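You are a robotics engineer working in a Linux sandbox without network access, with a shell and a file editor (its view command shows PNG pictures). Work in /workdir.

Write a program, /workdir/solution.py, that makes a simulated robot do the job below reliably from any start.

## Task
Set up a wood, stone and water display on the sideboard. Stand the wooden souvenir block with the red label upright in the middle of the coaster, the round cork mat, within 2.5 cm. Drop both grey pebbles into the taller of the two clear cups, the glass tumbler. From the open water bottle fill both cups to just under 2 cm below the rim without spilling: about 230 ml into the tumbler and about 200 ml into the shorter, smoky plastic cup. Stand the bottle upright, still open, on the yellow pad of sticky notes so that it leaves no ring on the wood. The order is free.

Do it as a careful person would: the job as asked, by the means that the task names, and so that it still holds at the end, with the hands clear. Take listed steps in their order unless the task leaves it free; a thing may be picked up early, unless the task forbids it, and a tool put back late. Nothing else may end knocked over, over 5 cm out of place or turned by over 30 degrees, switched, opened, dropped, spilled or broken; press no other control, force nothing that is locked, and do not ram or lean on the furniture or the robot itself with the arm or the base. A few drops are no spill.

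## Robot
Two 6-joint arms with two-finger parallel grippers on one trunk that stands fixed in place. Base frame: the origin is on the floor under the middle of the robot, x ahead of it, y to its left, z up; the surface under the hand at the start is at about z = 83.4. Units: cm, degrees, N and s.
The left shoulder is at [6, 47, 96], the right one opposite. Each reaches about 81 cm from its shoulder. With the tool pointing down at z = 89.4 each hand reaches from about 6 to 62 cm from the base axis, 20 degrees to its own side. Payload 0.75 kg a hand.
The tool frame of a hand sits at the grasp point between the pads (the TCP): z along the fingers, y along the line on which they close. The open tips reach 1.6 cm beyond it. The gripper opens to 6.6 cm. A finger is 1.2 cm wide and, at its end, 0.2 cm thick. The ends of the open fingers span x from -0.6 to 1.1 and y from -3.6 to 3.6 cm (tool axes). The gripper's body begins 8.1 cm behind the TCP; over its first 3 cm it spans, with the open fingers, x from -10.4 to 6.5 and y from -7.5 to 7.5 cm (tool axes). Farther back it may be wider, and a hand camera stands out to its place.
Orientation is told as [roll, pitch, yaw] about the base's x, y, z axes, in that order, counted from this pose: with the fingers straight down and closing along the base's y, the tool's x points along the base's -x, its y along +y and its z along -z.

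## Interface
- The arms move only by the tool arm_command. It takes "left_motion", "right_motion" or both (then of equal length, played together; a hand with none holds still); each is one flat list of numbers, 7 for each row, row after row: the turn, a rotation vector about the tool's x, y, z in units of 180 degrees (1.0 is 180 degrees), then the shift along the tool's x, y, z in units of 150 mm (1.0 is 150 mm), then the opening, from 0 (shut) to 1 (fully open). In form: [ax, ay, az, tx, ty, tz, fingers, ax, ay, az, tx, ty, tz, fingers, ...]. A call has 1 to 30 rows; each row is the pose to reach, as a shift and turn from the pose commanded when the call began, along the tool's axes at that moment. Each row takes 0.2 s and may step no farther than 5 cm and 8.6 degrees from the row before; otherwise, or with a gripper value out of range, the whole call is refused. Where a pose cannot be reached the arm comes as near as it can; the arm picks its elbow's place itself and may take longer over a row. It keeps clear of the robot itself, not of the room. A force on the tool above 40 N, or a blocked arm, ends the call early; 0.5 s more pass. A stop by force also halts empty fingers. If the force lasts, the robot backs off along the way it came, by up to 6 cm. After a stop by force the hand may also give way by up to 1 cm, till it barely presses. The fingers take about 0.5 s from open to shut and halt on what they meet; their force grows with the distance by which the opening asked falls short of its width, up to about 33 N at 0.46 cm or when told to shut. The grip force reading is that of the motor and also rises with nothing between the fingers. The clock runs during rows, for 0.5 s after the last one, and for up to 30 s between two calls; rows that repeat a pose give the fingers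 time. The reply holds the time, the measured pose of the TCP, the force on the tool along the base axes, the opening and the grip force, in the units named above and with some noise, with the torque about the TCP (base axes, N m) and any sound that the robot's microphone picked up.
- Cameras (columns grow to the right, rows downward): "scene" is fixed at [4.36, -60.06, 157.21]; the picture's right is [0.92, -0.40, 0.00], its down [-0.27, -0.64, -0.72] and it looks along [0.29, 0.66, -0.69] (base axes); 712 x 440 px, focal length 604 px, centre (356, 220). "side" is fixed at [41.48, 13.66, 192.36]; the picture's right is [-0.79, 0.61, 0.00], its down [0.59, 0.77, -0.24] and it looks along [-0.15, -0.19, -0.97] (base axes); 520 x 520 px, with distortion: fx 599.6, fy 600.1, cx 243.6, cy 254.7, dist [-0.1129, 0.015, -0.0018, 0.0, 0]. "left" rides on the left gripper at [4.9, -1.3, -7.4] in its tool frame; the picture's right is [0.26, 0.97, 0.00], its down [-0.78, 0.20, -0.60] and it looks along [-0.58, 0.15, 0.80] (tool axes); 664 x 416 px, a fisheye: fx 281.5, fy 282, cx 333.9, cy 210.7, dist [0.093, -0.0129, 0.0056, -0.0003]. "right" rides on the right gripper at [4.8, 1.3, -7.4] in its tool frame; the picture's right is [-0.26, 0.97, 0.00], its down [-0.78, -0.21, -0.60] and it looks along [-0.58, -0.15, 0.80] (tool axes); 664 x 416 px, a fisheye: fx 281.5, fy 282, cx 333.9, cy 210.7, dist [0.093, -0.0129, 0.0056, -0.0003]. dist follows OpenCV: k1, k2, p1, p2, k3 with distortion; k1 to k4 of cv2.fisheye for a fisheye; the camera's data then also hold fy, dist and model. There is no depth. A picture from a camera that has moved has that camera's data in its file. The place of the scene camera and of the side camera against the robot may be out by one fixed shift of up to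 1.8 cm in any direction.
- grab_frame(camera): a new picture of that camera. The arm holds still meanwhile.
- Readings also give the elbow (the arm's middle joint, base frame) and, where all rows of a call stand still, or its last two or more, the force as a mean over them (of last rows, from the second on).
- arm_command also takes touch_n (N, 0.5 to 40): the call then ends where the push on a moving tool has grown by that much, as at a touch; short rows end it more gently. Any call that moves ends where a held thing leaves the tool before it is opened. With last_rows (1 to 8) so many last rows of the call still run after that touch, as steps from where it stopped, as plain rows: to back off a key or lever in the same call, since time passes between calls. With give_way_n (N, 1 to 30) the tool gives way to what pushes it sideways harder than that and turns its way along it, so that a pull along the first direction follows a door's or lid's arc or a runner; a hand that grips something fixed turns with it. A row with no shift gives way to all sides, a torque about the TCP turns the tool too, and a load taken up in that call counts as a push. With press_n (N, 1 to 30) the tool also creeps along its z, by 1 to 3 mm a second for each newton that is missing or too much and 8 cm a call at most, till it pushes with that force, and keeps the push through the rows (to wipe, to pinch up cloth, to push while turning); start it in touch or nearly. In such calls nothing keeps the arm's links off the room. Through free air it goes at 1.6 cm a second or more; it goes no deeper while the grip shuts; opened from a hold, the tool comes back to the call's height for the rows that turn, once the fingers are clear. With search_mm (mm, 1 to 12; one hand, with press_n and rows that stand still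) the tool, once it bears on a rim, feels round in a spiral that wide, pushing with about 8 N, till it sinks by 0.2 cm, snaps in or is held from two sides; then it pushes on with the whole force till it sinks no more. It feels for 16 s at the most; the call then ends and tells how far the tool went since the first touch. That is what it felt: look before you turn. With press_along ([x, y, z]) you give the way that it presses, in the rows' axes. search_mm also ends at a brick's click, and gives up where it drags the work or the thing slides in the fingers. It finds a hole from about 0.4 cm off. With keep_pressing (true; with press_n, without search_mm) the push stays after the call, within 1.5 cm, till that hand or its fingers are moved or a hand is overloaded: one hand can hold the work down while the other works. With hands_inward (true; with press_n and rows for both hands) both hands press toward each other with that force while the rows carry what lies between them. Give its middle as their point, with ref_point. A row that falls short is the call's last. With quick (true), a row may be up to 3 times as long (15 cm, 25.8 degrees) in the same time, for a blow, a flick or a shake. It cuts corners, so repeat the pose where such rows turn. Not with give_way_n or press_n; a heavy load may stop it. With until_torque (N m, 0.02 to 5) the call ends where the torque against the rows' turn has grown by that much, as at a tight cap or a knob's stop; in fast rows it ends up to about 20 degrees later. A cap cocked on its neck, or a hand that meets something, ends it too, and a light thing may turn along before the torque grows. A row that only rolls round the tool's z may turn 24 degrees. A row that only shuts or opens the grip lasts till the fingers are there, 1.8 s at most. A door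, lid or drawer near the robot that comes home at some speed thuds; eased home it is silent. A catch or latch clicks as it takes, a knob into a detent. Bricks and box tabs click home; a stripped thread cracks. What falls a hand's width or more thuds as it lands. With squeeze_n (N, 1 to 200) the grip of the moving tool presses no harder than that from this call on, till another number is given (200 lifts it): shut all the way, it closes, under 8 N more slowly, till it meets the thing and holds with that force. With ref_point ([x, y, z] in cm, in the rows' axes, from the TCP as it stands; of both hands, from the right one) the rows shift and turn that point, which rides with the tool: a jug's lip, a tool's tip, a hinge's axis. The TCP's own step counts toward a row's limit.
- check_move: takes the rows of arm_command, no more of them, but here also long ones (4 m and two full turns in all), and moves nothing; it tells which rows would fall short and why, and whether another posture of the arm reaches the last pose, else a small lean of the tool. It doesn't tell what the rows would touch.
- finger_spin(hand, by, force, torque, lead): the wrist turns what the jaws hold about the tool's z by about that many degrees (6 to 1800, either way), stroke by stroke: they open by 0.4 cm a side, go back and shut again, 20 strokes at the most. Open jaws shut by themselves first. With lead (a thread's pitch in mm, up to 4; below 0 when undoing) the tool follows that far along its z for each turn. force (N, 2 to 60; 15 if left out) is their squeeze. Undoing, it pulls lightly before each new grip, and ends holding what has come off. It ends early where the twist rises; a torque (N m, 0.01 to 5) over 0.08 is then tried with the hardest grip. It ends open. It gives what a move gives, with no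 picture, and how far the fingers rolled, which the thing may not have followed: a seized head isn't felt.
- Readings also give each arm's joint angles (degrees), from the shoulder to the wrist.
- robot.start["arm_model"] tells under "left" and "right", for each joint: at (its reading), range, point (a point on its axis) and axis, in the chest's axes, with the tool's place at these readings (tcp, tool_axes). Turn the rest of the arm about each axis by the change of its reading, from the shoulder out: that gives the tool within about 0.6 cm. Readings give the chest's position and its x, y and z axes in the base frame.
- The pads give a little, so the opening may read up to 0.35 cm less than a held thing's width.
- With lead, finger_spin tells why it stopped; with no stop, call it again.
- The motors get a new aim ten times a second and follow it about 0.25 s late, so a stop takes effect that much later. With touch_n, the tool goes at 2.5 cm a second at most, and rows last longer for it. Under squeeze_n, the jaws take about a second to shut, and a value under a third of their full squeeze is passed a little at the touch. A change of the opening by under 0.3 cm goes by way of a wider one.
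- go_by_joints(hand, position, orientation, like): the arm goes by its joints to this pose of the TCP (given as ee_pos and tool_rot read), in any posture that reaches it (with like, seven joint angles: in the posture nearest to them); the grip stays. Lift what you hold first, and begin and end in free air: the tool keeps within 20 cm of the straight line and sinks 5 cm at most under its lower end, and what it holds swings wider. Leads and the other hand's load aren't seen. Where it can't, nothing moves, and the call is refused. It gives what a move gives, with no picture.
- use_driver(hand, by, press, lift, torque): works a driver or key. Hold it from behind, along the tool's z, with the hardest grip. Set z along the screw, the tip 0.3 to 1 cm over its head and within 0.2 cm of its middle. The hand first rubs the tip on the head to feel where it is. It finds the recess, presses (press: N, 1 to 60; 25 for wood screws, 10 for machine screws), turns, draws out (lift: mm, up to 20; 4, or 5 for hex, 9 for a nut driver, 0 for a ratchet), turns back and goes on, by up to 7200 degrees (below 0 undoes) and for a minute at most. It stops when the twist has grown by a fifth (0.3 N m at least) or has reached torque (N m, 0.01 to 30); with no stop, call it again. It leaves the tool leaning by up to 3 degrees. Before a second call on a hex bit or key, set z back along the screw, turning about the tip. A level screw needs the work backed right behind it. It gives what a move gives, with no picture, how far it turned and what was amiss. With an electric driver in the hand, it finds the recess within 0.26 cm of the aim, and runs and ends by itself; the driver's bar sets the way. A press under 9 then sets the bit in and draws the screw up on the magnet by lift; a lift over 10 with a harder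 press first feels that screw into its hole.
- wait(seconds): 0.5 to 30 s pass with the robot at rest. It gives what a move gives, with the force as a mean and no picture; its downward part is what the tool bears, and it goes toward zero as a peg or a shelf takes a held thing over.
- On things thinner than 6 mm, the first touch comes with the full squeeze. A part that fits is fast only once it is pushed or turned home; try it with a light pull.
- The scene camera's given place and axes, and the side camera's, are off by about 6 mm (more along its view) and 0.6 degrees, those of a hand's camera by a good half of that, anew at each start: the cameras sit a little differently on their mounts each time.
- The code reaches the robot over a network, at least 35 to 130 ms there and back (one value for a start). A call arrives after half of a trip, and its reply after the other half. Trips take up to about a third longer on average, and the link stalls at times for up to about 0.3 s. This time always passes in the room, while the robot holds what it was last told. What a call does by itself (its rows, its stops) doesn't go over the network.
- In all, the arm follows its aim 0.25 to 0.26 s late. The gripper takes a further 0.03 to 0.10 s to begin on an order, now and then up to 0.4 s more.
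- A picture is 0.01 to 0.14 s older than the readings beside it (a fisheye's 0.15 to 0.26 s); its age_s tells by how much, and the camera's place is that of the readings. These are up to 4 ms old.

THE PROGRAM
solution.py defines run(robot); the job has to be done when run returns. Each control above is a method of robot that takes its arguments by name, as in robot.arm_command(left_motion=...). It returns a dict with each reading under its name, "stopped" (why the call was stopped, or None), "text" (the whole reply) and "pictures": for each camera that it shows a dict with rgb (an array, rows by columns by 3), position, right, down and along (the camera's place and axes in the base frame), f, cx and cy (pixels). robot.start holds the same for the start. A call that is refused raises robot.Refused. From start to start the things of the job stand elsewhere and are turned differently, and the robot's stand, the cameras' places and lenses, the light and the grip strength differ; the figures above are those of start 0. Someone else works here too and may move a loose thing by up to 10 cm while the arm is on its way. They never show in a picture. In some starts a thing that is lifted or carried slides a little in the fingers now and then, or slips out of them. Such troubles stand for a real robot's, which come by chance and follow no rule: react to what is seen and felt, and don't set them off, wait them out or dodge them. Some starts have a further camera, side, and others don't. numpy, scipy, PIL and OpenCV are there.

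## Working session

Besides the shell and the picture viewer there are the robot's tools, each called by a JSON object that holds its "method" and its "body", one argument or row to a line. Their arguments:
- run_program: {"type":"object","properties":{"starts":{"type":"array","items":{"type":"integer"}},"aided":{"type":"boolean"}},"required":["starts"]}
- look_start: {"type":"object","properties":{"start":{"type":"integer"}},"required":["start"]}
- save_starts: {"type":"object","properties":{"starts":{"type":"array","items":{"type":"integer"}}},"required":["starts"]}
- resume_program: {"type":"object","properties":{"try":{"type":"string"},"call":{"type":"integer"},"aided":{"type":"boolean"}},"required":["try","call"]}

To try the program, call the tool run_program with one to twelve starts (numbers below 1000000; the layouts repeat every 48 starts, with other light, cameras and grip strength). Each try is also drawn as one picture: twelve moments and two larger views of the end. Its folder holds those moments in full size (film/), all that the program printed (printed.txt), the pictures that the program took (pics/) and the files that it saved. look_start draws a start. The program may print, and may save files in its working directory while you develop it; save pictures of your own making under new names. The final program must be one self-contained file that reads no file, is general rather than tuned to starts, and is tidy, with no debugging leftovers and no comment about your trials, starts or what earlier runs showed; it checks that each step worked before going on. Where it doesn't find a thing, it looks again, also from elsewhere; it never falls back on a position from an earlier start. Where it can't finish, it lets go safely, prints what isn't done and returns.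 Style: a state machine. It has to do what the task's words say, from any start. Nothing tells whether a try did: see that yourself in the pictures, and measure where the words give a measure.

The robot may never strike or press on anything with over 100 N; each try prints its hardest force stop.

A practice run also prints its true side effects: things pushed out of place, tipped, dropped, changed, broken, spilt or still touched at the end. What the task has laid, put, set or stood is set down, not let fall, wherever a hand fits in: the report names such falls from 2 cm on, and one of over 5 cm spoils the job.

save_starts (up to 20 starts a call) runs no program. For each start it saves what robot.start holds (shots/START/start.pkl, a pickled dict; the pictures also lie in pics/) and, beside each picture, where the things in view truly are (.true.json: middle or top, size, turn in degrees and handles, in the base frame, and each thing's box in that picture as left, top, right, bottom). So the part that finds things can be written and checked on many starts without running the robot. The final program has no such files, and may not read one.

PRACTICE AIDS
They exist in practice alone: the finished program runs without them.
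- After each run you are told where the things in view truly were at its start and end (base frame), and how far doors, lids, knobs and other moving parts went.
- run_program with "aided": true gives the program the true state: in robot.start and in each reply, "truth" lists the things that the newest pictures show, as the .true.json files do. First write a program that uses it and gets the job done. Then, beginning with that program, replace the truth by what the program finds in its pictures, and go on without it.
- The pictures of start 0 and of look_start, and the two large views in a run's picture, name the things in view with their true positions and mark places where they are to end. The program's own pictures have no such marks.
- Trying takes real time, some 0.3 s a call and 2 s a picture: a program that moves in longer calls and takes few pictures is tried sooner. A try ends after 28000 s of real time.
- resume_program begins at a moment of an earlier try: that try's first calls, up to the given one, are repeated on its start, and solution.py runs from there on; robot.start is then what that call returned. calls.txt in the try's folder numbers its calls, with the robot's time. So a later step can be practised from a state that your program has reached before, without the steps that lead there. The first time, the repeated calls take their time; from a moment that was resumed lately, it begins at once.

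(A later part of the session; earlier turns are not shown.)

```bash
cd /workdir && ls && wc -l src/*.py
```

```text
build.sh
dev
pics
runs
shots
solution.py
src
start0
v
    87 src/00_head.py
   155 src/10_view.py
    45 src/20_arm.py
   108 src/30_calib.py
   257 src/40_shapes.py
   201 src/50_plan.py
   100 src/55_scene.py
   284 src/60_hand.py
   164 src/70_choose.py
   135 src/80_water.py
   440 src/90_job.py
  1976 total
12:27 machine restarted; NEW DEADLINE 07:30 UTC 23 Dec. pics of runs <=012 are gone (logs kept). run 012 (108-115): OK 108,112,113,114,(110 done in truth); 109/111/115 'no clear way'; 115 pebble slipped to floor
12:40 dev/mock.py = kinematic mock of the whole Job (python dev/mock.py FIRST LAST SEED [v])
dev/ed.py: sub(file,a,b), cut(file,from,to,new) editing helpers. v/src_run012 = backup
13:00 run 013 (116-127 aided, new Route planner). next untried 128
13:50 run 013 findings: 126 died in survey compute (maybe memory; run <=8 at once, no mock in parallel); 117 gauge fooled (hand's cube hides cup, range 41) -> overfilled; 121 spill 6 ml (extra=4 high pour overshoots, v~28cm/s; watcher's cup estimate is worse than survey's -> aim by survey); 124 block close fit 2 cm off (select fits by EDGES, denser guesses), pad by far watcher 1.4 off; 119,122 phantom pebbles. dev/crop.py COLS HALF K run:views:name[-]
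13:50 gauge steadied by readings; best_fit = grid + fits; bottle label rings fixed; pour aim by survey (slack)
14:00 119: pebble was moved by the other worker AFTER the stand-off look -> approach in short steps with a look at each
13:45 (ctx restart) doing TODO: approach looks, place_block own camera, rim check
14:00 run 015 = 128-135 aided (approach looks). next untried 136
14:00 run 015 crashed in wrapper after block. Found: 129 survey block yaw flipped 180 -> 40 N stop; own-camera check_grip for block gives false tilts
```

```bash
cd /workdir && cat src/90_job.py
```

```text
# ---------------------------------------------------------------- the job

# Poses high over the sideboard: x, y and z of the TCP, and the tool's heading and dip.
HOMES = {"left": (24, 44, 117, 0, 85), "right": (26, -46, 117, 0, 85)}
SURVEYS = (
    {"right": [(28, -46, 116, 0, 85), (28, -30, 116, 0, 85), (28, -14, 116, 0, 85), (26, -3, 113, 10, 78),
               (36, -13, 114, 0, 85), (37, -26, 115, 0, 88), (36, -41, 115, 0, 88)],
     "left": [(26, 30, 116, 0, 85), (26, 14, 116, 0, 85), (26, 3, 113, -10, 78)]},
    {"right": [(20, -38, 113, 15, 80), (20, -20, 113, 0, 80), (31, -9, 113, -30, 85), (35, -34, 113, 30, 85)],
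     "left": [(20, 22, 113, 0, 80), (20, 5, 113, -20, 80), (31, 9, 113, -30, 85)]},
)
PATIENCE, WATCHER_SLACK = 5, 1.1
# Each task's wording, the thing that it moves and the thing that it needs for that.
TASKS = {"block": ("stand the block on the coaster", "block", "coaster"),
         "pebble 1": ("drop one pebble into the tumbler", "pebble 1", "tumbler"),
         "pebble 2": ("drop the other pebble into the tumbler", "pebble 2", "tumbler"),
         "tumbler": ("fill the tumbler", "bottle", "tumbler"),
         "cup": ("fill the plastic cup", "bottle", "cup"),
         "bottle": ("stand the bottle on the pad", "bottle", "pad")}
# The point of a thing that is to stand on the middle of its support, and how far off it may be.
ANCHORS = {"block": (BLOCK_ANCHOR, 1.5), "bottle": (np.zeros(3), 1.2)}


def pose_of(values):
    return np.array(values[:3], float), tool_axes(*values[3:])


class Job:
    """A state machine: each state is a method that returns the next one."""

    def __init__(self, robot):
        self.robot = robot
        self.left, self.right = self.hands = Hand(robot, "left"), Hand(robot, "right")
        self.scene, self.water = Scene(), Water()
        self.views, self.surveys = [], list(SURVEYS)
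        self.tasks, self.task, self.doubted = list(TASKS), None, None
        self.failures = dict.fromkeys([None, *TASKS], 0)
        self.pour_way = self.gauge = None

    def run(self):
        state = self.survey
        while state:
            try:
                state = state()
            except (Trouble, ValueError, self.robot.Refused) as trouble:
                print(f"Trouble: {trouble}.")
                self.failures[self.task] += 1
                state = self.recover if self.failures[self.task] < 2 * PATIENCE else None
        for task in self.tasks:
            print(f"Not done: {TASKS[task][0]}.")

    # -------------------------------------------------------- means that the states share

    def other(self, hand):
        return self.left if hand is self.right else self.right

    def holder_of(self, name):
        return next((hand for hand in self.hands if hand.load == name), None)

    def standing(self, *without):
        """The places of the things that no hand holds."""
        return self.scene.without(self.left.load, self.right.load, *without)

    def obstacles(self, hand, *without):
        return Obstacles(self.standing(*without), self.other(hand).room, self.doubted)

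    def go_home(self, hand):
        home = inverse(hand.side, *pose_of(HOMES[hand.side]), 1)[0]
        if not hand.load and np.abs(hand.target - home).max() > 0.15:
            hand.travel(home, self.obstacles(hand))

    def uncovered(self, view, name):
        """A view for finding a thing, without what is being carried and, for a flat thing, what may stand over it."""
        flat = SHAPES[kind_of(name)].middle[2] < 1
        for cover in ("block", "bottle", "tumbler"):
            holder = self.holder_of(cover)
            if cover != name and (holder or (flat and cover in self.scene.places)):
                view = view.hiding(cover, *(holder.held_pose() if holder else self.scene.frame(cover)))
        return view

    def find(self, name, tries=(0, 13, 13, 20, 30)):
        """Look for a thing from one place after another, each time within a reach. Gives the views, if it is found."""
        views, places = [], self.standing() | {name: self.scene.places[name]}
        for reach in tries:
            eyes = [view.camera.place for view in views]
            options = [(viewpoint(hand, name, places, self.other(hand).room, [70, 60, 80, 50, 40], [30, 36, 42, 49, 55],
                                  eyes, self.doubted), hand) for hand in self.hands if hand.load not in LOAD_BALLS]
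            choice, hand = min(options, key=lambda option: option[0].cost)
            if not hand.load:
                hand.set_fingers(FULL_OPENING)
            hand.travel(choice.or_trouble(f"look for the {name}").joints[0], self.obstacles(hand))
            views.append(hand.look())
            if reach and self.scene.refind(name, [self.uncovered(view, name) for view in views], reach, len(views) < 4):
                return views
        return None

    def confirm(self, name, view, slack=0.0):
        """A thing's origin and axes in a view. It is trouble if it is not where the move was planned for.

        slack: so much of the difference is put down to the seeing hand, if the other one is going to act.
        """
        seen, known = self.scene.spot(name, self.uncovered(view, name)), self.scene.frame(name)[0]
        if seen is None or flat_distance(seen[0], known) > 2.2:
            self.doubted = name
            raise Trouble(f"the {name} is not where it was")
        share = 1 - slack / max(flat_distance(seen[0], known), slack, 0.01)
        self.scene.put(name, known + share * (seen[0] - known), seen[1])
        return seen

    def watch_pose(self, hand, name, room):
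        """A pose from which a hand sees a thing while the other arm fills a room."""
        return viewpoint(hand, name, self.standing(), np.vstack([room, self.other(hand).room]),
                         [52, 45, 60, 36], [22, 26, 30, 35, 40, 46, 52])

    def post(self, hand, choice, name):
        hand.set_fingers(FULL_OPENING)
        if np.abs(choice.or_trouble(f"watch the {name}").joints[0] - hand.target).max() > 0.01:
            hand.travel(choice.joints[0], self.obstacles(hand))

    def carry(self, hand, place, axes, step=2.0, swing=5.0):
        """Take the held thing to a tool pose. The other arm goes home if it is in the way."""
        path = hand.route_to(hand.solve(place, axes), Obstacles(self.standing(), vague=self.doubted))
        if (Obstacles({}, self.other(hand).room).distance(hand.body.centres(path)) - hand.body.radii).min() < 3.0:
            self.go_home(self.other(hand))
        hand.follow(path, step, swing)

    def hover(self, hand, choice):
        """Bring the held thing over its support, and look at both. Gives the middle of the support's top."""
        watcher, (support, height) = self.other(hand), SUPPORTS[hand.load]
        self.carry(hand, choice.places[0] + HOVER * UP, choice.axes[0])
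        hand.settle(0.4)
        room = Body(hand.side, FULL_OPENING).room(choice.joints)
        self.post(watcher, self.watch_pose(watcher, support, room), support)
        view = watcher.look()
        self.confirm(support, view, WATCHER_SLACK)
        hand.check_grip(view if hand.load == "block" else hand.look())
        return on_table(self.scene.places[support], height)

    def set_down(self, hand, origin, axes, way_out):
        """Stand the held thing at a pose, let go and leave by steps from there."""
        name, (place, tool) = hand.load, hand.tool_for(origin, axes)
        hand.touch_down(place, tool, 2.4)
        self.scene.put(name, *hand.held_pose())
        hand.way_out = [(hand.pose[0] + step, tool) for step in way_out]
        hand.release(FULL_OPENING if name in LOAD_BALLS else PEBBLE_OPENING)
        hand.back_out()

    def tip(self, tilt, swing):
        """Tilt the bottle over the cup, and reckon what runs out meanwhile."""
        hand, name = self.right, self.task
        tilts = np.linspace(tilt_of(hand.goal[1] @ hand.grip[1]), tilt, 8)[1:]
        before, then = hand.tilt, hand.time
        hand.catch_up(0.5)
        hand.follow(hand.solve(*pouring_poses(hand.grip, name, self.scene.places[name], self.pour_way, tilts)), swing=swing)
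        self.water.run(name, (before, hand.tilt), hand.time - then)

    def pebble_is_in(self, view=None):
        """Whether a view from above shows one more pebble in the tumbler than have been dropped before."""
        if not view:
            eye = viewpoint(self.right, "tumbler", self.standing(), self.left.room, [85, 75], [20, 24, 28])
            self.post(self.right, eye, "tumbler")
        still_out = sum(kind_of(task) == "pebble" for task in self.tasks)
        return self.scene.pebbles_inside(view or self.right.look()) > 2 - still_out

    def read_level(self, calm):
        scores = self.gauge.scores(self.left.look(still=False), Body("right", self.right.width).room(self.right.joints))
        self.water.weigh(self.task, self.gauge.levels, scores, calm)

    # -------------------------------------------------------- states that look and decide

    def survey(self):
        """Photograph the sideboard from above with both hands, calibrate the arms and find the things."""
        self.views = self.views or [hand.view_of(self.robot.start["pictures"][hand.side]) for hand in self.hands]
        poses = self.surveys.pop(0)
        self.left.line(*pose_of(HOMES["left"]))
        for hand in (self.right, self.left):
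            for values in poses[hand.side]:
                hand.line(*pose_of(values))
                self.views.append(hand.look())
            hand.line(*pose_of(HOMES[hand.side]))
        for hand, offsets in zip(self.hands, calibrate_arms(self.views).values()):
            hand.target, hand.offsets = hand.target + offsets - hand.offsets, offsets
        self.scene.survey(self.views)
        missing = [name for name in NEEDED if name not in self.scene.places]
        if missing:
            print(f"Not seen: {', '.join(missing)}.")
        return self.survey if missing and self.surveys else self.choose

    def choose(self):
        """Take up the next task that is open and has not failed too often."""
        self.task = next((task for task in self.tasks if self.failures[task] < PATIENCE
                          and all(name in self.scene.places for name in TASKS[task][1:])), None)
        thing = self.task and TASKS[self.task][1]
        if any(hand.load not in (None, thing) for hand in self.hands):
            self.task = None
            return self.put_back
        if not self.task:
            return self.finish
        if not self.holder_of(thing):
            return {"block": self.pick_block, "pebble": self.pick_pebble, "bottle": self.pick_bottle}[kind_of(thing)]
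        return {"block": self.place_block, "pebble": self.drop_pebble, "tumbler": self.aim_bottle,
                "cup": self.aim_bottle, "bottle": self.place_bottle}[kind_of(self.task)]

    def recover(self):
        """Come to a safe pose after trouble, and look for what is not where it was thought to be."""
        for hand in self.hands:
            if hand.load and not hand.holds:
                self.doubted, hand.way_out = hand.load, []
                self.scene.put(hand.load, *hand.held_pose())
                hand.release(FULL_OPENING)
            if hand.load == "bottle" and hand.tilt > POUR_TILTS[0] + 5 and self.task in RIMS:
                self.tip(POUR_TILTS[0], 6.0)
            if not hand.load and hand.opening == 0:
                hand.set_fingers(PEBBLE_OPENING if kind_of(self.task or "block") == "pebble" else FULL_OPENING)
            hand.back_out()
            if self.doubted or hand.halted:
                hand.rise(29.0 if self.doubted == "bottle" else 22.0, Obstacles(self.standing(self.doubted),
                                                                               self.other(hand).room))
            if hand.halted and hand.load not in LOAD_BALLS:
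                hand.take_posture(hand.target)
        if self.doubted and self.failures[self.task] < PATIENCE and not self.find(self.doubted):
            if kind_of(self.doubted) != "pebble" or not self.pebble_is_in():
                raise Trouble(f"the {self.doubted} is not to be seen")
            self.tasks.remove(self.doubted)
            del self.scene.places[self.doubted]
        self.doubted = None
        return self.survey if self.surveys and not self.scene.places else self.choose

    def check_stand(self):
        """See that the thing that was set down stands on the middle of its support."""
        name = self.task
        support, (anchor, tolerance) = SUPPORTS[name][0], ANCHORS[name]
        views = self.find(name)
        if not views:
            raise Trouble(f"the {name} is not to be seen")
        if not any(self.scene.spot(support, self.uncovered(view, support)) for view in views):
            self.find(support, (0, 13))
        origin, axes = self.scene.frame(name)
        if flat_distance(origin + axes @ anchor, self.scene.places[support]) > tolerance:
            raise Trouble(f"the {name} is not in the middle of the {support}")
        self.tasks.remove(name)
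        return self.choose

    def put_back(self):
        """Return a held thing whose task is given up to where it was taken from."""
        hand = self.left if self.left.load else self.right
        frame = self.scene.frame(hand.load)
        place, tool = hand.tool_for(*frame)
        self.carry(hand, place + HOVER * UP, tool)
        self.set_down(hand, *frame, [back - place for back, _ in hand.way_in])
        return self.choose

    def finish(self):
        for hand in self.hands:
            self.go_home(hand)

    # -------------------------------------------------------- the block

    def pick_block(self):
        pose, spot = self.scene.places["block"], on_table(self.scene.places["coaster"], COASTER_HEIGHT)
        obstacles = Obstacles(self.scene.without("block", "coaster"))
        choice, hand = min(((block_pick(hand, pose, spot, obstacles), hand) for hand in self.hands),
                           key=lambda option: option[0].cost)
        choice.or_trouble("grasp the block")
        self.go_home(self.other(hand))
        hand.set_fingers(FULL_OPENING)
        hand.travel(choice.joints[0], self.obstacles(hand))
        for back in (4.5, 0.0):
            origin, axes = self.confirm("block", hand.look())
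            place, tool, width, _ = (column[choice.values] for column in block_grasps(self.scene.places["block"]))
            place = place + (origin[2] - TABLE) * UP
            hand.way_out = [(place - STAND_OFF * tool[:, 2], tool)]
            hand.line(place - back * tool[:, 2], tool, step=1.5)
            hand.settle()
        hand.grasp("block", origin, axes, (width - 0.7, width + 0.7), 200)
        hand.shift(HOVER * UP, step=1.0)
        hand.settle(0.5)
        return self.place_block

    def place_block(self):
        hand = self.holder_of("block")
        yaw = np.radians(heading_of(hand.held_pose()[1][:, 0]))
        choice = block_set_down(hand, hand.grip, on_table(self.scene.places["coaster"], COASTER_HEIGHT), yaw,
                                Obstacles(self.standing("coaster")), (hand.bend,)).or_trouble("set the block down")
        middle, axes = self.hover(hand, choice), about(2, choice.values)
        self.set_down(hand, middle - axes @ BLOCK_ANCHOR, axes, choice.places[1:] - choice.places[0])
        return self.check_stand

    # -------------------------------------------------------- the pebbles

    def pick_pebble(self):
        hand, name = self.right, self.task
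        choice = pebble_pick(hand, self.scene.places[name], Obstacles(self.scene.without(name)))
        if choice.cost > 30 and "bottle" in self.tasks and self.failures["bottle"] < PATIENCE and "pad" in self.scene.places:
            if pebble_pick(hand, self.scene.places[name], Obstacles(self.scene.without(name, "bottle"))).cost < 30:
                self.tasks.sort(key=lambda task: task != "bottle")
                return self.choose
        choice.or_trouble("grasp the pebble")
        self.go_home(self.left)
        hand.set_fingers(PEBBLE_OPENING)
        hand.travel(choice.joints[0], self.obstacles(hand))
        tool = choice.axes[0]
        for _ in range(2):
            origin, axes = self.confirm(name, hand.look())
            off, near, _, place, _ = pebble_way(origin, tool)
            hand.way_out = [(near, tool), (off, tool)]
            hand.line(near, tool, step=1.5)
            hand.settle(0.3, 2)
        hand.touch_down(place, tool, 0.8)
        hand.grasp(name, origin, axes, (1.0, 3.2), 20)
        hand.shift(HOVER * UP, step=1.0)
        return self.drop_pebble

    def drop_pebble(self):
        hand, name = self.right, self.task
        choice = pebble_drop(hand, self.scene.places["tumbler"], Obstacles(self.standing("tumbler")))
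        self.carry(hand, choice.or_trouble("reach into the tumbler").places[0], choice.axes[0], swing=7.0)
        tool = choice.axes[0]
        for back in (3.5, 0.0):
            origin = self.confirm("tumbler", hand.look())[0]
            place = origin + (TUMBLER_RIM[0] - 0.8) * UP - tool @ [0.45, 0, 0]
            hand.way_out = [(place - STAND_OFF * tool[:, 2], tool)]
            hand.line(place - back * tool[:, 2], tool, step=1.2)
            hand.settle(0.3)
        hand.release(hand.held_width + 1.0)
        self.scene.put(name, origin, np.eye(3))
        hand.back_out()
        return self.check_pebble

    def check_pebble(self):
        """See the pebble in the tumbler, or else make sure that it does not lie beside it."""
        name = self.task
        if not self.pebble_is_in(self.right.look()) and self.find(name, (0, 0, 13)):
            raise Trouble("the pebble fell beside the tumbler")
        del self.scene.places[name]
        self.tasks.remove(name)
        return self.choose

    # -------------------------------------------------------- the bottle

    def bottle_pick(self):
        """The grasp that suits the bottle's place and all that is still to be done with it."""
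        places, obstacles, options = self.scene.places, Obstacles(self.scene.without("bottle")), []
        for dip, bend in itertools.product((10, 20), (1, -1)):
            grip = bottle_grip(dip)
            later = [pour_choice(grip, name, places[name], obstacles, bend)
                     for name in RIMS if name in self.tasks and name in places]
            if "pad" in places:
                later.append(bottle_stand(grip, on_table(places["pad"], PAD_HEIGHT), obstacles, bend))
            ahead = sum(choice.costs_from(STAND_YAWS) for choice in later)
            options.append(bottle_stand(grip, self.scene.frame("bottle")[0], obstacles, bend, np.minimum(ahead / 2, 60)))
        return min(options, key=lambda choice: choice.cost).or_trouble("grasp the bottle")

    def pick_bottle(self):
        """The fingers hardly span the bottle, so they come in at its cone and slide down."""
        hand, choice = self.right, self.bottle_pick()
        self.go_home(self.left)
        hand.set_fingers(FULL_OPENING)
        hand.travel(choice.joints[-1], self.obstacles(hand))
        tool, outward = choice.axes[0], unit(choice.places[2] - choice.places[1])
        for back, height in ((4.5, CONE_HEIGHT), (0.0, CONE_HEIGHT), (0.0, 14.5)):
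            origin, axes = self.confirm("bottle", hand.look())
            cone = origin + CONE_HEIGHT * axes[:, 2]
            hand.way_out = [(cone + back * outward, tool), (cone + STAND_OFF * outward, tool)]
            hand.line(origin + height * axes[:, 2] + back * outward, tool, step=1.2)
            hand.settle(0.4 if back else 0.12)
        hand.line(origin + GRASP_HEIGHT * axes[:, 2], step=0.5)
        hand.settle(0.2, 2)
        if "bottle" not in self.tasks:
            self.tasks.append("bottle")
        axes = axes @ about(2, choice.values - self.scene.places["bottle"][2])
        self.scene.put("bottle", origin, axes)
        hand.grasp("bottle", origin, axes, (5.4, 6.4), 200)
        hand.shift(HOVER * UP, step=0.8)
        hand.settle(0.5)
        return self.choose

    def aim_bottle(self):
        """Bring the bottle's lip over a cup, from a side that leaves the other hand a good view of the level."""
        hand, name, others = self.right, self.task, self.standing()
        hand.check_grip(hand.look())
        options = []
        for _ in range(4):
            ways = [choice.values[0] for choice, _ in options]
            choice = pour_choice(hand.grip, name, others[name], Obstacles(others), hand.bend, ways, hand.heading)
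            options.append((choice, self.watch_pose(self.left, name, hand.body.room(choice.joints[[0, 2, 4, 5]]))))
        choice, eye = min(options, key=lambda option: option[0].cost + option[1].cost)
        self.pour_way = choice.or_trouble(f"pour into the {name}").values
        self.post(self.left, eye, name)
        self.confirm(name, self.left.look(), WATCHER_SLACK)
        self.carry(hand, choice.places[0], choice.axes[0], step=1.5, swing=3.5)
        hand.settle(0.4)
        hand.check_grip(hand.look())
        self.post(self.left, eye, name)
        view = self.left.look()
        self.gauge = Gauge(name, view, *self.confirm(name, view, WATCHER_SLACK))
        self.water.doubt_tilt()
        return self.pour

    def pour(self):
        """Keep a thin stream running, which dwindles as the level nears its mark."""
        hand, name, water = self.right, self.task, self.water
        self.tip(max(water.tilt_for(1.5) - 2, POUR_TILTS[0]), 3.0)
        for count in range(1, 61):
            missing = water.missing(name)
            if missing < 3:
                break
            self.tip(min(water.tilt_for(np.clip(missing / 3, 5.5, 15)), hand.tilt + 2.5), 8.0)
            if count % (3 if missing > 70 else 2) == 0 and water.running(name) and water.missing(name) > 8:
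                self.read_level(calm=False)
        self.tip(hand.tilt - 14, 8.0)
        self.tip(POUR_TILTS[0], 4.0)
        return self.check_level

    def check_level(self):
        """Read the level once the water is calm, and top the cup up if it is short and the bottle is not empty."""
        name, water = self.task, self.water
        self.right.rest(0.9)
        self.read_level(calm=True)
        self.failures[name] += 1
        if water.missing(name) > 7 and self.failures[name] < PATIENCE - 1 and np.median(water.content) > 5:
            return self.pour
        if abs(water.missing(name)) < 20:
            self.tasks.remove(name)
        else:
            print(f"The {name} has {-water.missing(name):+.0f} ml against its mark.")
            self.failures[name] = PATIENCE
        return self.choose

    def place_bottle(self):
        hand = self.right
        choice = bottle_stand(hand.grip, on_table(self.scene.places["pad"], PAD_HEIGHT), Obstacles(self.standing()),
                              hand.bend, turning(STAND_YAWS, hand.heading)).or_trouble("stand the bottle on the pad")
        middle = self.hover(hand, choice)
        self.set_down(hand, middle, about(2, choice.values), choice.places[1:] - choice.places[0])
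        return self.check_stand


def run(robot):
    Job(robot).run()
```

```bash
cd /workdir && cat src/00_head.py src/55_scene.py src/60_hand.py
```

```text
"""Set up the wood, stone and water display on the sideboard.

All lengths are in cm and all places in the robot's base frame.
"""
import copy
import itertools

import cv2
import numpy as np
from scipy.optimize import least_squares
from scipy.sparse.csgraph import dijkstra
from scipy.spatial.transform import Rotation

TABLE, TABLE_DEPTH = 83.4, 33.0
AHEAD, UP = np.array([1.0, 0.0, 0.0]), np.array([0.0, 0.0, 1.0])
TOOL_DOWN = np.diag([-1.0, 1.0, -1.0])
FULL_OPENING = 6.6
CHANCE = np.random.default_rng(0)


# ---------------------------------------------------------------- geometry

def unit(v):
    v = np.asarray(v, float)
    return v / (np.linalg.norm(v, axis=-1, keepdims=True) + 1e-12)


def turn(rotvec):
    """Rotation matrices of rotation vectors (radians)."""
    return Rotation.from_rotvec(np.array(rotvec, float)).as_matrix()


def turn_of(matrix):
    """Rotation vectors (radians) of rotation matrices."""
    return Rotation.from_matrix(matrix).as_rotvec()


def heading_vector(degrees):
    return np.array([np.cos(np.radians(degrees)), np.sin(np.radians(degrees)), 0.0])


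def heading_of(v):
    return float(np.degrees(np.arctan2(v[1], v[0])))


def tilt_of(axes):
    return float(np.degrees(np.arccos(min(axes[2, 2], 1.0))))


def tool_axes(heading, dip, roll=0.0):
    """Axes of a tool that points to a heading, dips below the level and is rolled about itself."""
    angles = np.stack(np.broadcast_arrays(heading, 90.0 + np.asarray(dip), roll), -1)
    return Rotation.from_euler("ZYZ", angles, degrees=True).as_matrix()


def on_table(xy, height=0.0):
    return np.insert(np.asarray(xy, float)[..., :2], 2, TABLE + height, axis=-1)


def flat_distance(a, b):
    return float(np.hypot(a[0] - b[0], a[1] - b[1]))


def polyline(corners, spacing, closed=False):
    """Points and tangents along the straight pieces between corners."""
    corners = np.asarray(corners, float)
    if closed:
        corners = np.vstack([corners, corners[:1]])
    points, tangents = [], []
    for a, b in zip(corners[:-1], corners[1:]):
        count = max(2, int(round(np.linalg.norm(b - a) / spacing)))
        points.append(a + (b - a) * ((np.arange(count) + 0.5) / count)[:, None])
        tangents.append(np.tile(unit(b - a), (count, 1)))
    return np.vstack(points), np.vstack(tangents)


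def circle(radius, height, count):
    """Points and tangents of a level circle round the z axis."""
    a = (np.arange(count) + 0.5) * 2 * np.pi / count
    return (np.c_[radius * np.cos(a), radius * np.sin(a), np.full(count, float(height))],
            np.c_[-np.sin(a), np.cos(a), np.zeros(count)])


def joined(*parts):
    return tuple(np.concatenate(column, axis=-2) for column in zip(*parts))


# ---------------------------------------------------------------- where the things are

FOOTPRINTS = {"coaster": 5.0, "block": 2.5, "trophy": 3.0, "chest": 6.5, "bottle": 3.2, "tumbler": 3.4, "cup": 3.2,
              "pad": 3.8, "lid": 1.6, "pebble": 1.1}
LEAST_LIKENESS = {"coaster": 0.5, "block": 0.42, "trophy": 0.3, "chest": 0.35, "bottle": 0.3, "tumbler": 0.28,
                  "cup": 0.28, "pad": 0.5, "lid": 0.4, "pebble": 0.35, "wall": 0.2, "lamp": 0.3}
LEAST_CLOSE_LIKENESS = {"coaster": 0.4, "block": 0.37, "bottle": 0.4, "tumbler": 0.36, "cup": 0.36, "pad": 0.4,
                        "pebble": 0.38}
SUPPORTS = {"block": ("coaster", COASTER_HEIGHT), "bottle": ("pad", PAD_HEIGHT)}
NEEDED = ("coaster", "block", "bottle", "tumbler", "cup", "pad", "pebble 1", "pebble 2")
SURVEY_ORDER = ("coaster", "block", "trophy", "chest", "bottle", "tumbler", "cup", "pad", "lid", "pebble 1", "pebble 2")
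STANDING_DOUBT = (0.012, 0.3, 0.6, 0.08)


class Scene:
    """The things' poses on the sideboard, as far as the pictures have told."""

    def __init__(self):
        self.places = {}

    def without(self, *names):
        return {name: pose for name, pose in self.places.items() if name not in names}

    def base_of(self, name, pose):
        """How high over the sideboard a thing stands at a pose."""
        support, height = SUPPORTS.get(name, (None, 0.0))
        return height if support in self.places and flat_distance(pose, self.places[support]) < 3.5 else 0.0

    def frame(self, name):
        pose = self.places[name]
        return on_table(pose, self.base_of(name, pose)), about(2, pose[2])

    def candidates(self, name, views, places, yaw=None):
        """Likeness and pose of what looks like a thing near these places and overlaps no other thing."""
        kind = kind_of(name)
        stacked = [each for thing, (support, _) in SUPPORTS.items() if name in (thing, support) for each in (thing, support)]
        others = Obstacles(self.without(name, *stacked))

        def has_room(xy):
            return (others.distance(on_table(xy, 0.2)) > FOOTPRINTS[kind] - 0.9) & (xy[:, 0] > others.front - 1.5)

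        found = search(SHAPES[kind], views, places[has_room(places)], 6, yaw)
        return [(score, pose) for score, pose in found if score > LEAST_LIKENESS[kind] and has_room(pose[None, :2])[0]]

    def survey(self, views):
        """Find everything afresh, the plainest things first."""
        self.places = {}
        self.find_along("wall", views, grid(np.arange(40, 90, 0.25), [-25.0]))
        area = grid(np.arange(20, self.places.get("wall", [76])[0], 0.6), np.arange(-62, 50, 0.6))
        for name in SURVEY_ORDER:
            found = self.candidates(name, views, area)
            if found:
                self.places[name] = found[0][1]
            if found and name == "bottle":
                views = [view.hiding(name, *self.frame(name)) for view in views]
        if "wall" in self.places:
            rightmost = min(pose[1] for pose in self.places.values())
            self.find_along("lamp", views, grid(self.places["wall"][0] - np.arange(9, 4, -0.5), np.arange(rightmost - 3, -85, -0.3)))

    def find_along(self, name, views, places):
        """Put a fixture at the first of these places that looks nearly as much like it as any."""
        poses = np.c_[places, np.zeros(len(places))]
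        scores = SHAPES[name].likeness(views, poses, 0.3)
        if scores.max() > LEAST_LIKENESS[name]:
            self.places[name] = poses[np.argmax(scores > 0.78 * scores.max())]

    def around(self, name, reach):
        steps = grid(span(reach, 0.6), span(reach, 0.6))
        return self.places[name][:2] + steps[np.hypot(*steps.T) <= reach]

    def put(self, name, origin, axes):
        self.places[name] = np.r_[origin[:2], np.radians(heading_of(axes[:, 0]))]

    def refind(self, name, views, reach, unturned=False):
        """Look for a thing in views within reach of where it was. Tells whether it was found."""
        pose, found = self.places[name], []
        yaw = pose[2] if unturned and name == "block" else None
        for base in {0.0, self.base_of(name, pose)}:
            raised = [view.within(on_table([0, 0], base), np.eye(3)) for view in views]
            found += self.candidates(name, raised, self.around(name, reach), yaw)
        if found:
            self.places[name] = max(found, key=lambda entry: entry[0])[1]
        return bool(found)

    def spot(self, name, view):
        """A thing's origin and axes as a hand sees them, if the view shows it about where it should be."""
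        shape, (origin, axes) = SHAPES[kind_of(name)], self.frame(name)
        steps = span(7.2 if shape.period else 2.4, 0.3)
        frames = [(origin + lift * UP, axes) for lift in (span(0.9, 0.3) if name == "bottle" else [0.0])]
        score, *frame = best_fit(shape, view, frames, grid(steps, steps, shape.wobble[::2]), view.tcp, STANDING_DOUBT)
        return frame if score > LEAST_CLOSE_LIKENESS[kind_of(name)] else None

    def pebbles_inside(self, view):
        """How many pebbles a view from above shows on the tumbler's bottom."""
        origin, axes = self.spot("tumbler", view) or self.frame("tumbler")
        views = [view.within(origin + INSIDES["tumbler"][0][0] * UP, axes)]
        poses = grid(span(2.7, 0.15), span(2.7, 0.15), SHAPES["pebble"].wobble)
        poses = poses[np.hypot(poses[:, 0], poses[:, 1]) < 2.7]
        scores = SHAPES["pebble"].likeness(views, poses, 0.1)
        return int((scores[peaks(poses[:, :2], scores, 1.6, 2)] > 0.4).sum())
# ---------------------------------------------------------------- a hand

HELD_DOUBT = (0.03, 0.4, 0.1, 0.02)


def reading_axes(angles):
    return Rotation.from_euler("xyz", angles, degrees=True).as_matrix() @ TOOL_DOWN


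def lengths_along(places, axes, step, swing):
    """The running length of a row of poses, in steps of so many cm or degrees."""
    turns = np.degrees(np.linalg.norm(turn_of(axes[1:] @ np.swapaxes(axes[:-1], 1, 2)), axis=1))
    return np.r_[0, np.cumsum(np.maximum(np.linalg.norm(np.diff(places, axis=0), axis=1) / step, turns / swing) + 1e-6)]


class Hand:
    """One arm, moved by its true joint angles: the readings plus the offsets that the survey finds."""

    def __init__(self, robot, side):
        self.robot, self.side = robot, side
        self.offsets = np.zeros(6)
        self.note(robot.start)
        self.aim = self.readings.copy()
        self.target = self.readings.copy()
        self.opening = FULL_OPENING
        self.load, self.grip, self.held_width = None, None, 0.0
        self.way_out, self.way_in, self.halted = [], [], False
        camera, axes = Camera(robot.start["pictures"][side]), reading_axes(robot.start[side + "_tool_rot"])
        self.told_mount = camera.posed(axes.T @ (camera.place - robot.start[side + "_ee_pos"]), axes.T @ camera.axes)
        self.mount = calibrate_mount(self.told_mount, robot.start["pictures"][side]["rgb"])

    def note(self, reply):
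        self.time = float(reply["t"])
        self.readings = np.radians(np.delete(reply[self.side + "_joint angles"], 2))
        self.width = float(reply[self.side + "_grip_width"])
        self.force = np.array(reply[self.side + "_wrist_force"], float)

    @property
    def joints(self):
        return self.readings + self.offsets

    @property
    def bend(self):
        return 1 if self.joints[4] > 0 else -1

    @property
    def pose(self):
        return forward(self.side, self.joints)[:2]

    @property
    def goal(self):
        return forward(self.side, self.target)[:2]

    @property
    def heading(self):
        return heading_of(self.goal[1][:, 2])

    @property
    def body(self):
        return Body(self.side, self.width, placed_balls(self.load, *self.grip) if self.load else NO_BALLS)

    @property
    def room(self):
        return self.body.room(self.joints)

    def grasp(self, name, origin, axes, width, force):
        """Shut the fingers on a thing at a pose, which should leave them within a range of widths."""
        self.set_fingers(0.0, squeeze_n=force)
        if not width[0] < self.width < width[1]:
            raise Trouble(f"the fingers found no hold on the {name}")
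        tcp, tool = self.pose
        self.load, self.grip, self.held_width = name, (tool.T @ (origin - tcp), tool.T @ axes), self.width
        self.way_in, self.way_out = self.way_out, []

    def release(self, opening):
        self.load = None
        self.set_fingers(opening)

    @property
    def holds(self):
        return self.load is not None and self.width > 0.6 * self.held_width

    def tool_for(self, origin, axes):
        """The tool poses that bring the held thing to these poses."""
        tool = axes @ self.grip[1].T
        return origin - tool @ self.grip[0], tool

    def held_pose(self):
        tcp, tool = self.pose
        return tcp + tool @ self.grip[0], tool @ self.grip[1]

    @property
    def tilt(self):
        return tilt_of(self.held_pose()[1])

    def check_grip(self, view):
        """Learn from a view how the held thing has slid in the fingers. The other hand's tells only a large swing."""
        own = view.side == self.side
        tcp, tool = (view.tcp, view.tool) if own else self.pose
        origin, axes = tcp + tool @ self.grip[0], tool @ self.grip[1]
        frames = [(tcp + swing @ (origin - tcp - slide * axes[:, 2]), swing @ axes)
                  for swing in turn(span(0.28, 0.07)[:, None] * tool[:, 1]) for slide in np.arange(-0.8, 2.5, 0.4)]
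        poses = grid(span(1.2, 0.3), span(1.2, 0.3), [0.0])
        score, origin, axes = best_fit(SHAPES[self.load], view, frames, poses, tcp, HELD_DOUBT)
        swing = turn_of(tool.T @ axes @ self.grip[1].T)[1]
        if score > LEAST_CLOSE_LIKENESS[self.load] and own:
            self.grip = tool.T @ (origin - tcp), tool.T @ axes
        elif score > LEAST_CLOSE_LIKENESS[self.load] and abs(swing) > 0.15:
            self.grip = about(1, swing) @ self.grip[0], about(1, swing) @ self.grip[1]

    def command(self, aims, **options):
        """One call through these joint aims."""
        place, axes, _ = forward(self.side, self.aim)
        places, turns, _ = forward(self.side, aims)
        rows = np.c_[turn_of(axes.T @ turns) / np.pi, (places - place) @ axes / 15,
                     np.full(len(aims), self.opening / FULL_OPENING)]
        reply = self.robot.arm_command(**{self.side + "_motion": rows.ravel().tolist()}, **options)
        self.note(reply)
        self.aim = aims[-1]
        stop = reply["stopped"] or ("a pose was out of reach" if "out of reach" in reply["text"] else None)
        if stop:
            self.aim, self.target, self.halted = self.readings.copy(), self.joints, True
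            raise Trouble(f"the {self.side} arm stopped: {stop}")
        if self.load and not self.holds:
            raise Trouble(f"the {self.load} slipped out of the fingers")

    def follow(self, path, step=4.5, swing=8.0, keep_trim=True):
        """Move smoothly along true joint angles by at most so many cm and degrees a row."""
        trim = self.aim - self.target + self.offsets
        path = np.vstack([self.target, path])
        fading = np.ones(len(path)) if keep_trim else np.linspace(1, 0, len(path))
        aims = path - self.offsets + trim * fading[:, None]
        length = lengths_along(*forward(self.side, aims)[:2], step, swing)
        calls = int(np.ceil(1.4 * length[-1] / 28))
        rows = int(np.ceil(1.4 * length[-1] / calls))
        time = np.arange(1, rows + 1) / rows
        eased = time - 0.35 * np.sin(2 * np.pi * time) / (2 * np.pi)
        for call in range(calls):
            marks = (call + eased) / calls * length[-1]
            self.target = np.array([np.interp(marks[-1], length, joint) for joint in path.T])
            self.command(np.array([np.interp(marks, length, joint) for joint in aims.T]).T)

    def solve(self, place, axes):
        joints, spare = inverse(self.side, place, axes, self.bend)
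        if spare.min() < -3:
            raise Trouble(f"the {self.side} arm cannot reach there")
        return joints

    def line(self, place, axes=None, **pace):
        """Move the tool straight to a pose."""
        start, start_axes = self.goal
        share = np.linspace(0, 1, 21)[1:, None]
        turns = turn(share * turn_of((start_axes if axes is None else axes) @ start_axes.T))
        self.follow(self.solve(start + share * (place - start), turns @ start_axes), **pace)

    def shift(self, by, **pace):
        self.line(self.goal[0] + by, **pace)

    def catch_up(self, share):
        """Let the next move make up for a share of what the soft joints trail behind their target."""
        self.target = self.target + share * np.clip(self.joints - self.target, -0.04, 0.04)

    def settle(self, within=0.2, tries=4):
        target, (goal, goal_axes) = self.target, self.goal
        for _ in range(tries):
            place, axes = self.pose
            if np.linalg.norm(place - goal) < within and np.linalg.norm(turn_of(axes @ goal_axes.T)) < within / 14:
                break
            self.catch_up(0.8)
            self.follow(target[None], step=0.8)

    def touch_down(self, place, axes, early):
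        """Lower the tool until its fingertips or its load bear lightly, at a place or up to so much above it.

        The joints' friction also holds the tool for a while, so a halt well above the place has to last longer.
        """
        self.line(place + (early + 0.4) * UP, axes, step=1.0)
        friction, height, stuck = max(self.force[2], 7.0), early, 0.0
        self.settle(0.3, 2)
        while height > -4.0:
            before = np.array([self.pose[0][2], forward(self.side, self.aim)[0][2]])
            self.catch_up(0.3)
            self.line(place + height * UP, axes)
            sunk, pushed = before - [self.pose[0][2], forward(self.side, self.aim)[0][2]]
            stuck = 0.0 if sunk > 0.6 * pushed else stuck + pushed - sunk
            enough = np.interp(self.pose[0][2] - place[2], [0.6, 1.6], [0.7, 2.8])
            if (stuck > enough and self.force[2] > 7.5) or (stuck > 0.2 and self.force[2] > friction + 9):
                self.shift(min(stuck, 1.6) * UP)
                return
            height -= 0.25 if stuck else 0.4
        raise Trouble(f"the {self.side} hand found nothing to bear on")

    def rise(self, height, obstacles):
        """Go straight up to a height over the sideboard, or as far as the arm and the room allow."""
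        place, axes = self.goal
        places = place + np.arange(1.0, TABLE + height - place[2])[:, None] * UP
        if len(places):
            joints, spare = inverse(self.side, places, np.broadcast_to(axes, places.shape + (3,)), self.bend)
            floor = min(obstacles.gap(self.body, self.target), 2.0) - 0.3
            fine = np.cumprod((spare > 3) & (obstacles.gap(self.body, joints) > floor)).astype(bool)
            if fine.any():
                self.follow(joints[fine], step=2.0)

    def back_out(self):
        while self.way_out:
            self.line(*self.way_out.pop(0), step=1.5)

    def travel(self, joints, obstacles):
        """Take the empty hand to a posture by a clear way."""
        def solve(q):
            return q, np.degrees(np.minimum(q - JOINT_RANGES[:, 0], JOINT_RANGES[:, 1] - q).min(-1))

        def solve_bent(q):
            return q, np.minimum(solve(q)[1], np.degrees(q[..., 4] * self.bend - 0.15))

        same_bend = joints[4] * self.bend > 0
        path = Route(self.body, obstacles, (self.target, joints), solve_bent if same_bend else solve,
                     np.radians([14, 14, 14, 16, 20, 20]), laden=False).path()
        straight = np.flatnonzero(np.abs(path[:, 4]) < 0.2)
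        if not same_bend:
            first, last = max(straight[0] - 1, 0), min(straight[-1] + 1, len(path) - 1)
            self.follow(path[:first + 1], keep_trim=False)
            self.take_posture(path[last])
            path = path[last:]
        self.follow(path, keep_trim=False)

    def take_posture(self, joints):
        """Go by the joints: this passes the straight wrist, which rows cannot, and makes the commanded pose known."""
        aim = joints - self.offsets
        place, axes, _ = forward(self.side, aim)
        reply = self.robot.go_by_joints(
            hand=self.side, position=place.tolist(), like=np.insert(np.degrees(aim), 2, 0.0).tolist(),
            orientation=Rotation.from_matrix(axes @ TOOL_DOWN).as_euler("xyz", degrees=True).tolist())
        self.note(reply)
        if reply["stopped"] or np.abs(self.readings - aim).max() > 0.15:
            self.aim, self.target, self.halted = self.readings.copy(), self.joints, True
            raise Trouble(f"the {self.side} arm did not take its posture")
        self.aim, self.target, self.halted = aim, joints, False

    def route_to(self, joints, obstacles):
        """A clear and low way for the held thing to a posture, which tilts it no further than it is at either end."""
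        def state_of(q):
            tcp, tool, _ = forward(self.side, q)
            thing = tool @ self.grip[1]
            lean = np.cross(UP, thing[:, 2])
            tilt = unit(lean) * np.arctan2(np.linalg.norm(lean), thing[2, 2])
            yaw = np.radians(heading_of((turn(-tilt) @ thing)[:, 0]))
            return np.r_[tcp, (tilt @ about(2, yaw))[:2], yaw]

        def solve(states):
            tilts = turn((states[..., 3:] * [1, 1, 0]).reshape(-1, 3)).reshape(states.shape[:-1] + (3, 3))
            return inverse(self.side, states[..., :3], about(2, states[..., 5]) @ tilts @ self.grip[1].T, self.bend)

        start = end = state_of(self.target)
        for between in np.linspace(self.target, joints, 12):
            last, end = end, state_of(between)
            end[5] = last[5] + (end[5] - last[5] + np.pi) % (2 * np.pi) - np.pi
        return Route(self.body, obstacles, (start, end), solve, np.array([5, 5, 5, 0, 0, 0.25]), laden=True).path()

    def set_fingers(self, opening, **options):
        """Open or shut the fingers and wait until they are at rest."""
        if opening != self.opening:
            self.opening, before = opening, -1.0
            while abs(self.width - before) > 0.06 and abs(self.width - opening) > 0.1:
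                before = self.width
                self.command(np.array([self.aim] * 2), **options)

    def rest(self, seconds):
        self.command(np.array([self.aim] * max(round((seconds - 0.5) / 0.2), 1)))

    def look(self, still=True):
        """A picture, by default after the arm has come to rest."""
        if still:
            self.rest(0.7)
        return self.view_of(self.robot.grab_frame(camera=self.side)["pictures"][self.side])

    def view_of(self, picture):
        camera = Camera(picture)
        tool = camera.axes @ self.told_mount.axes.T
        readings = inverse(self.side, camera.place - tool @ self.told_mount.place, tool, self.bend)[0]
        mask = finger_mask(self.mount, self.width, 4)
        view = View(self.side, readings, self.mount, np.ascontiguousarray(picture["rgb"]), mask)
        view.locate(self.offsets)
        return view
```

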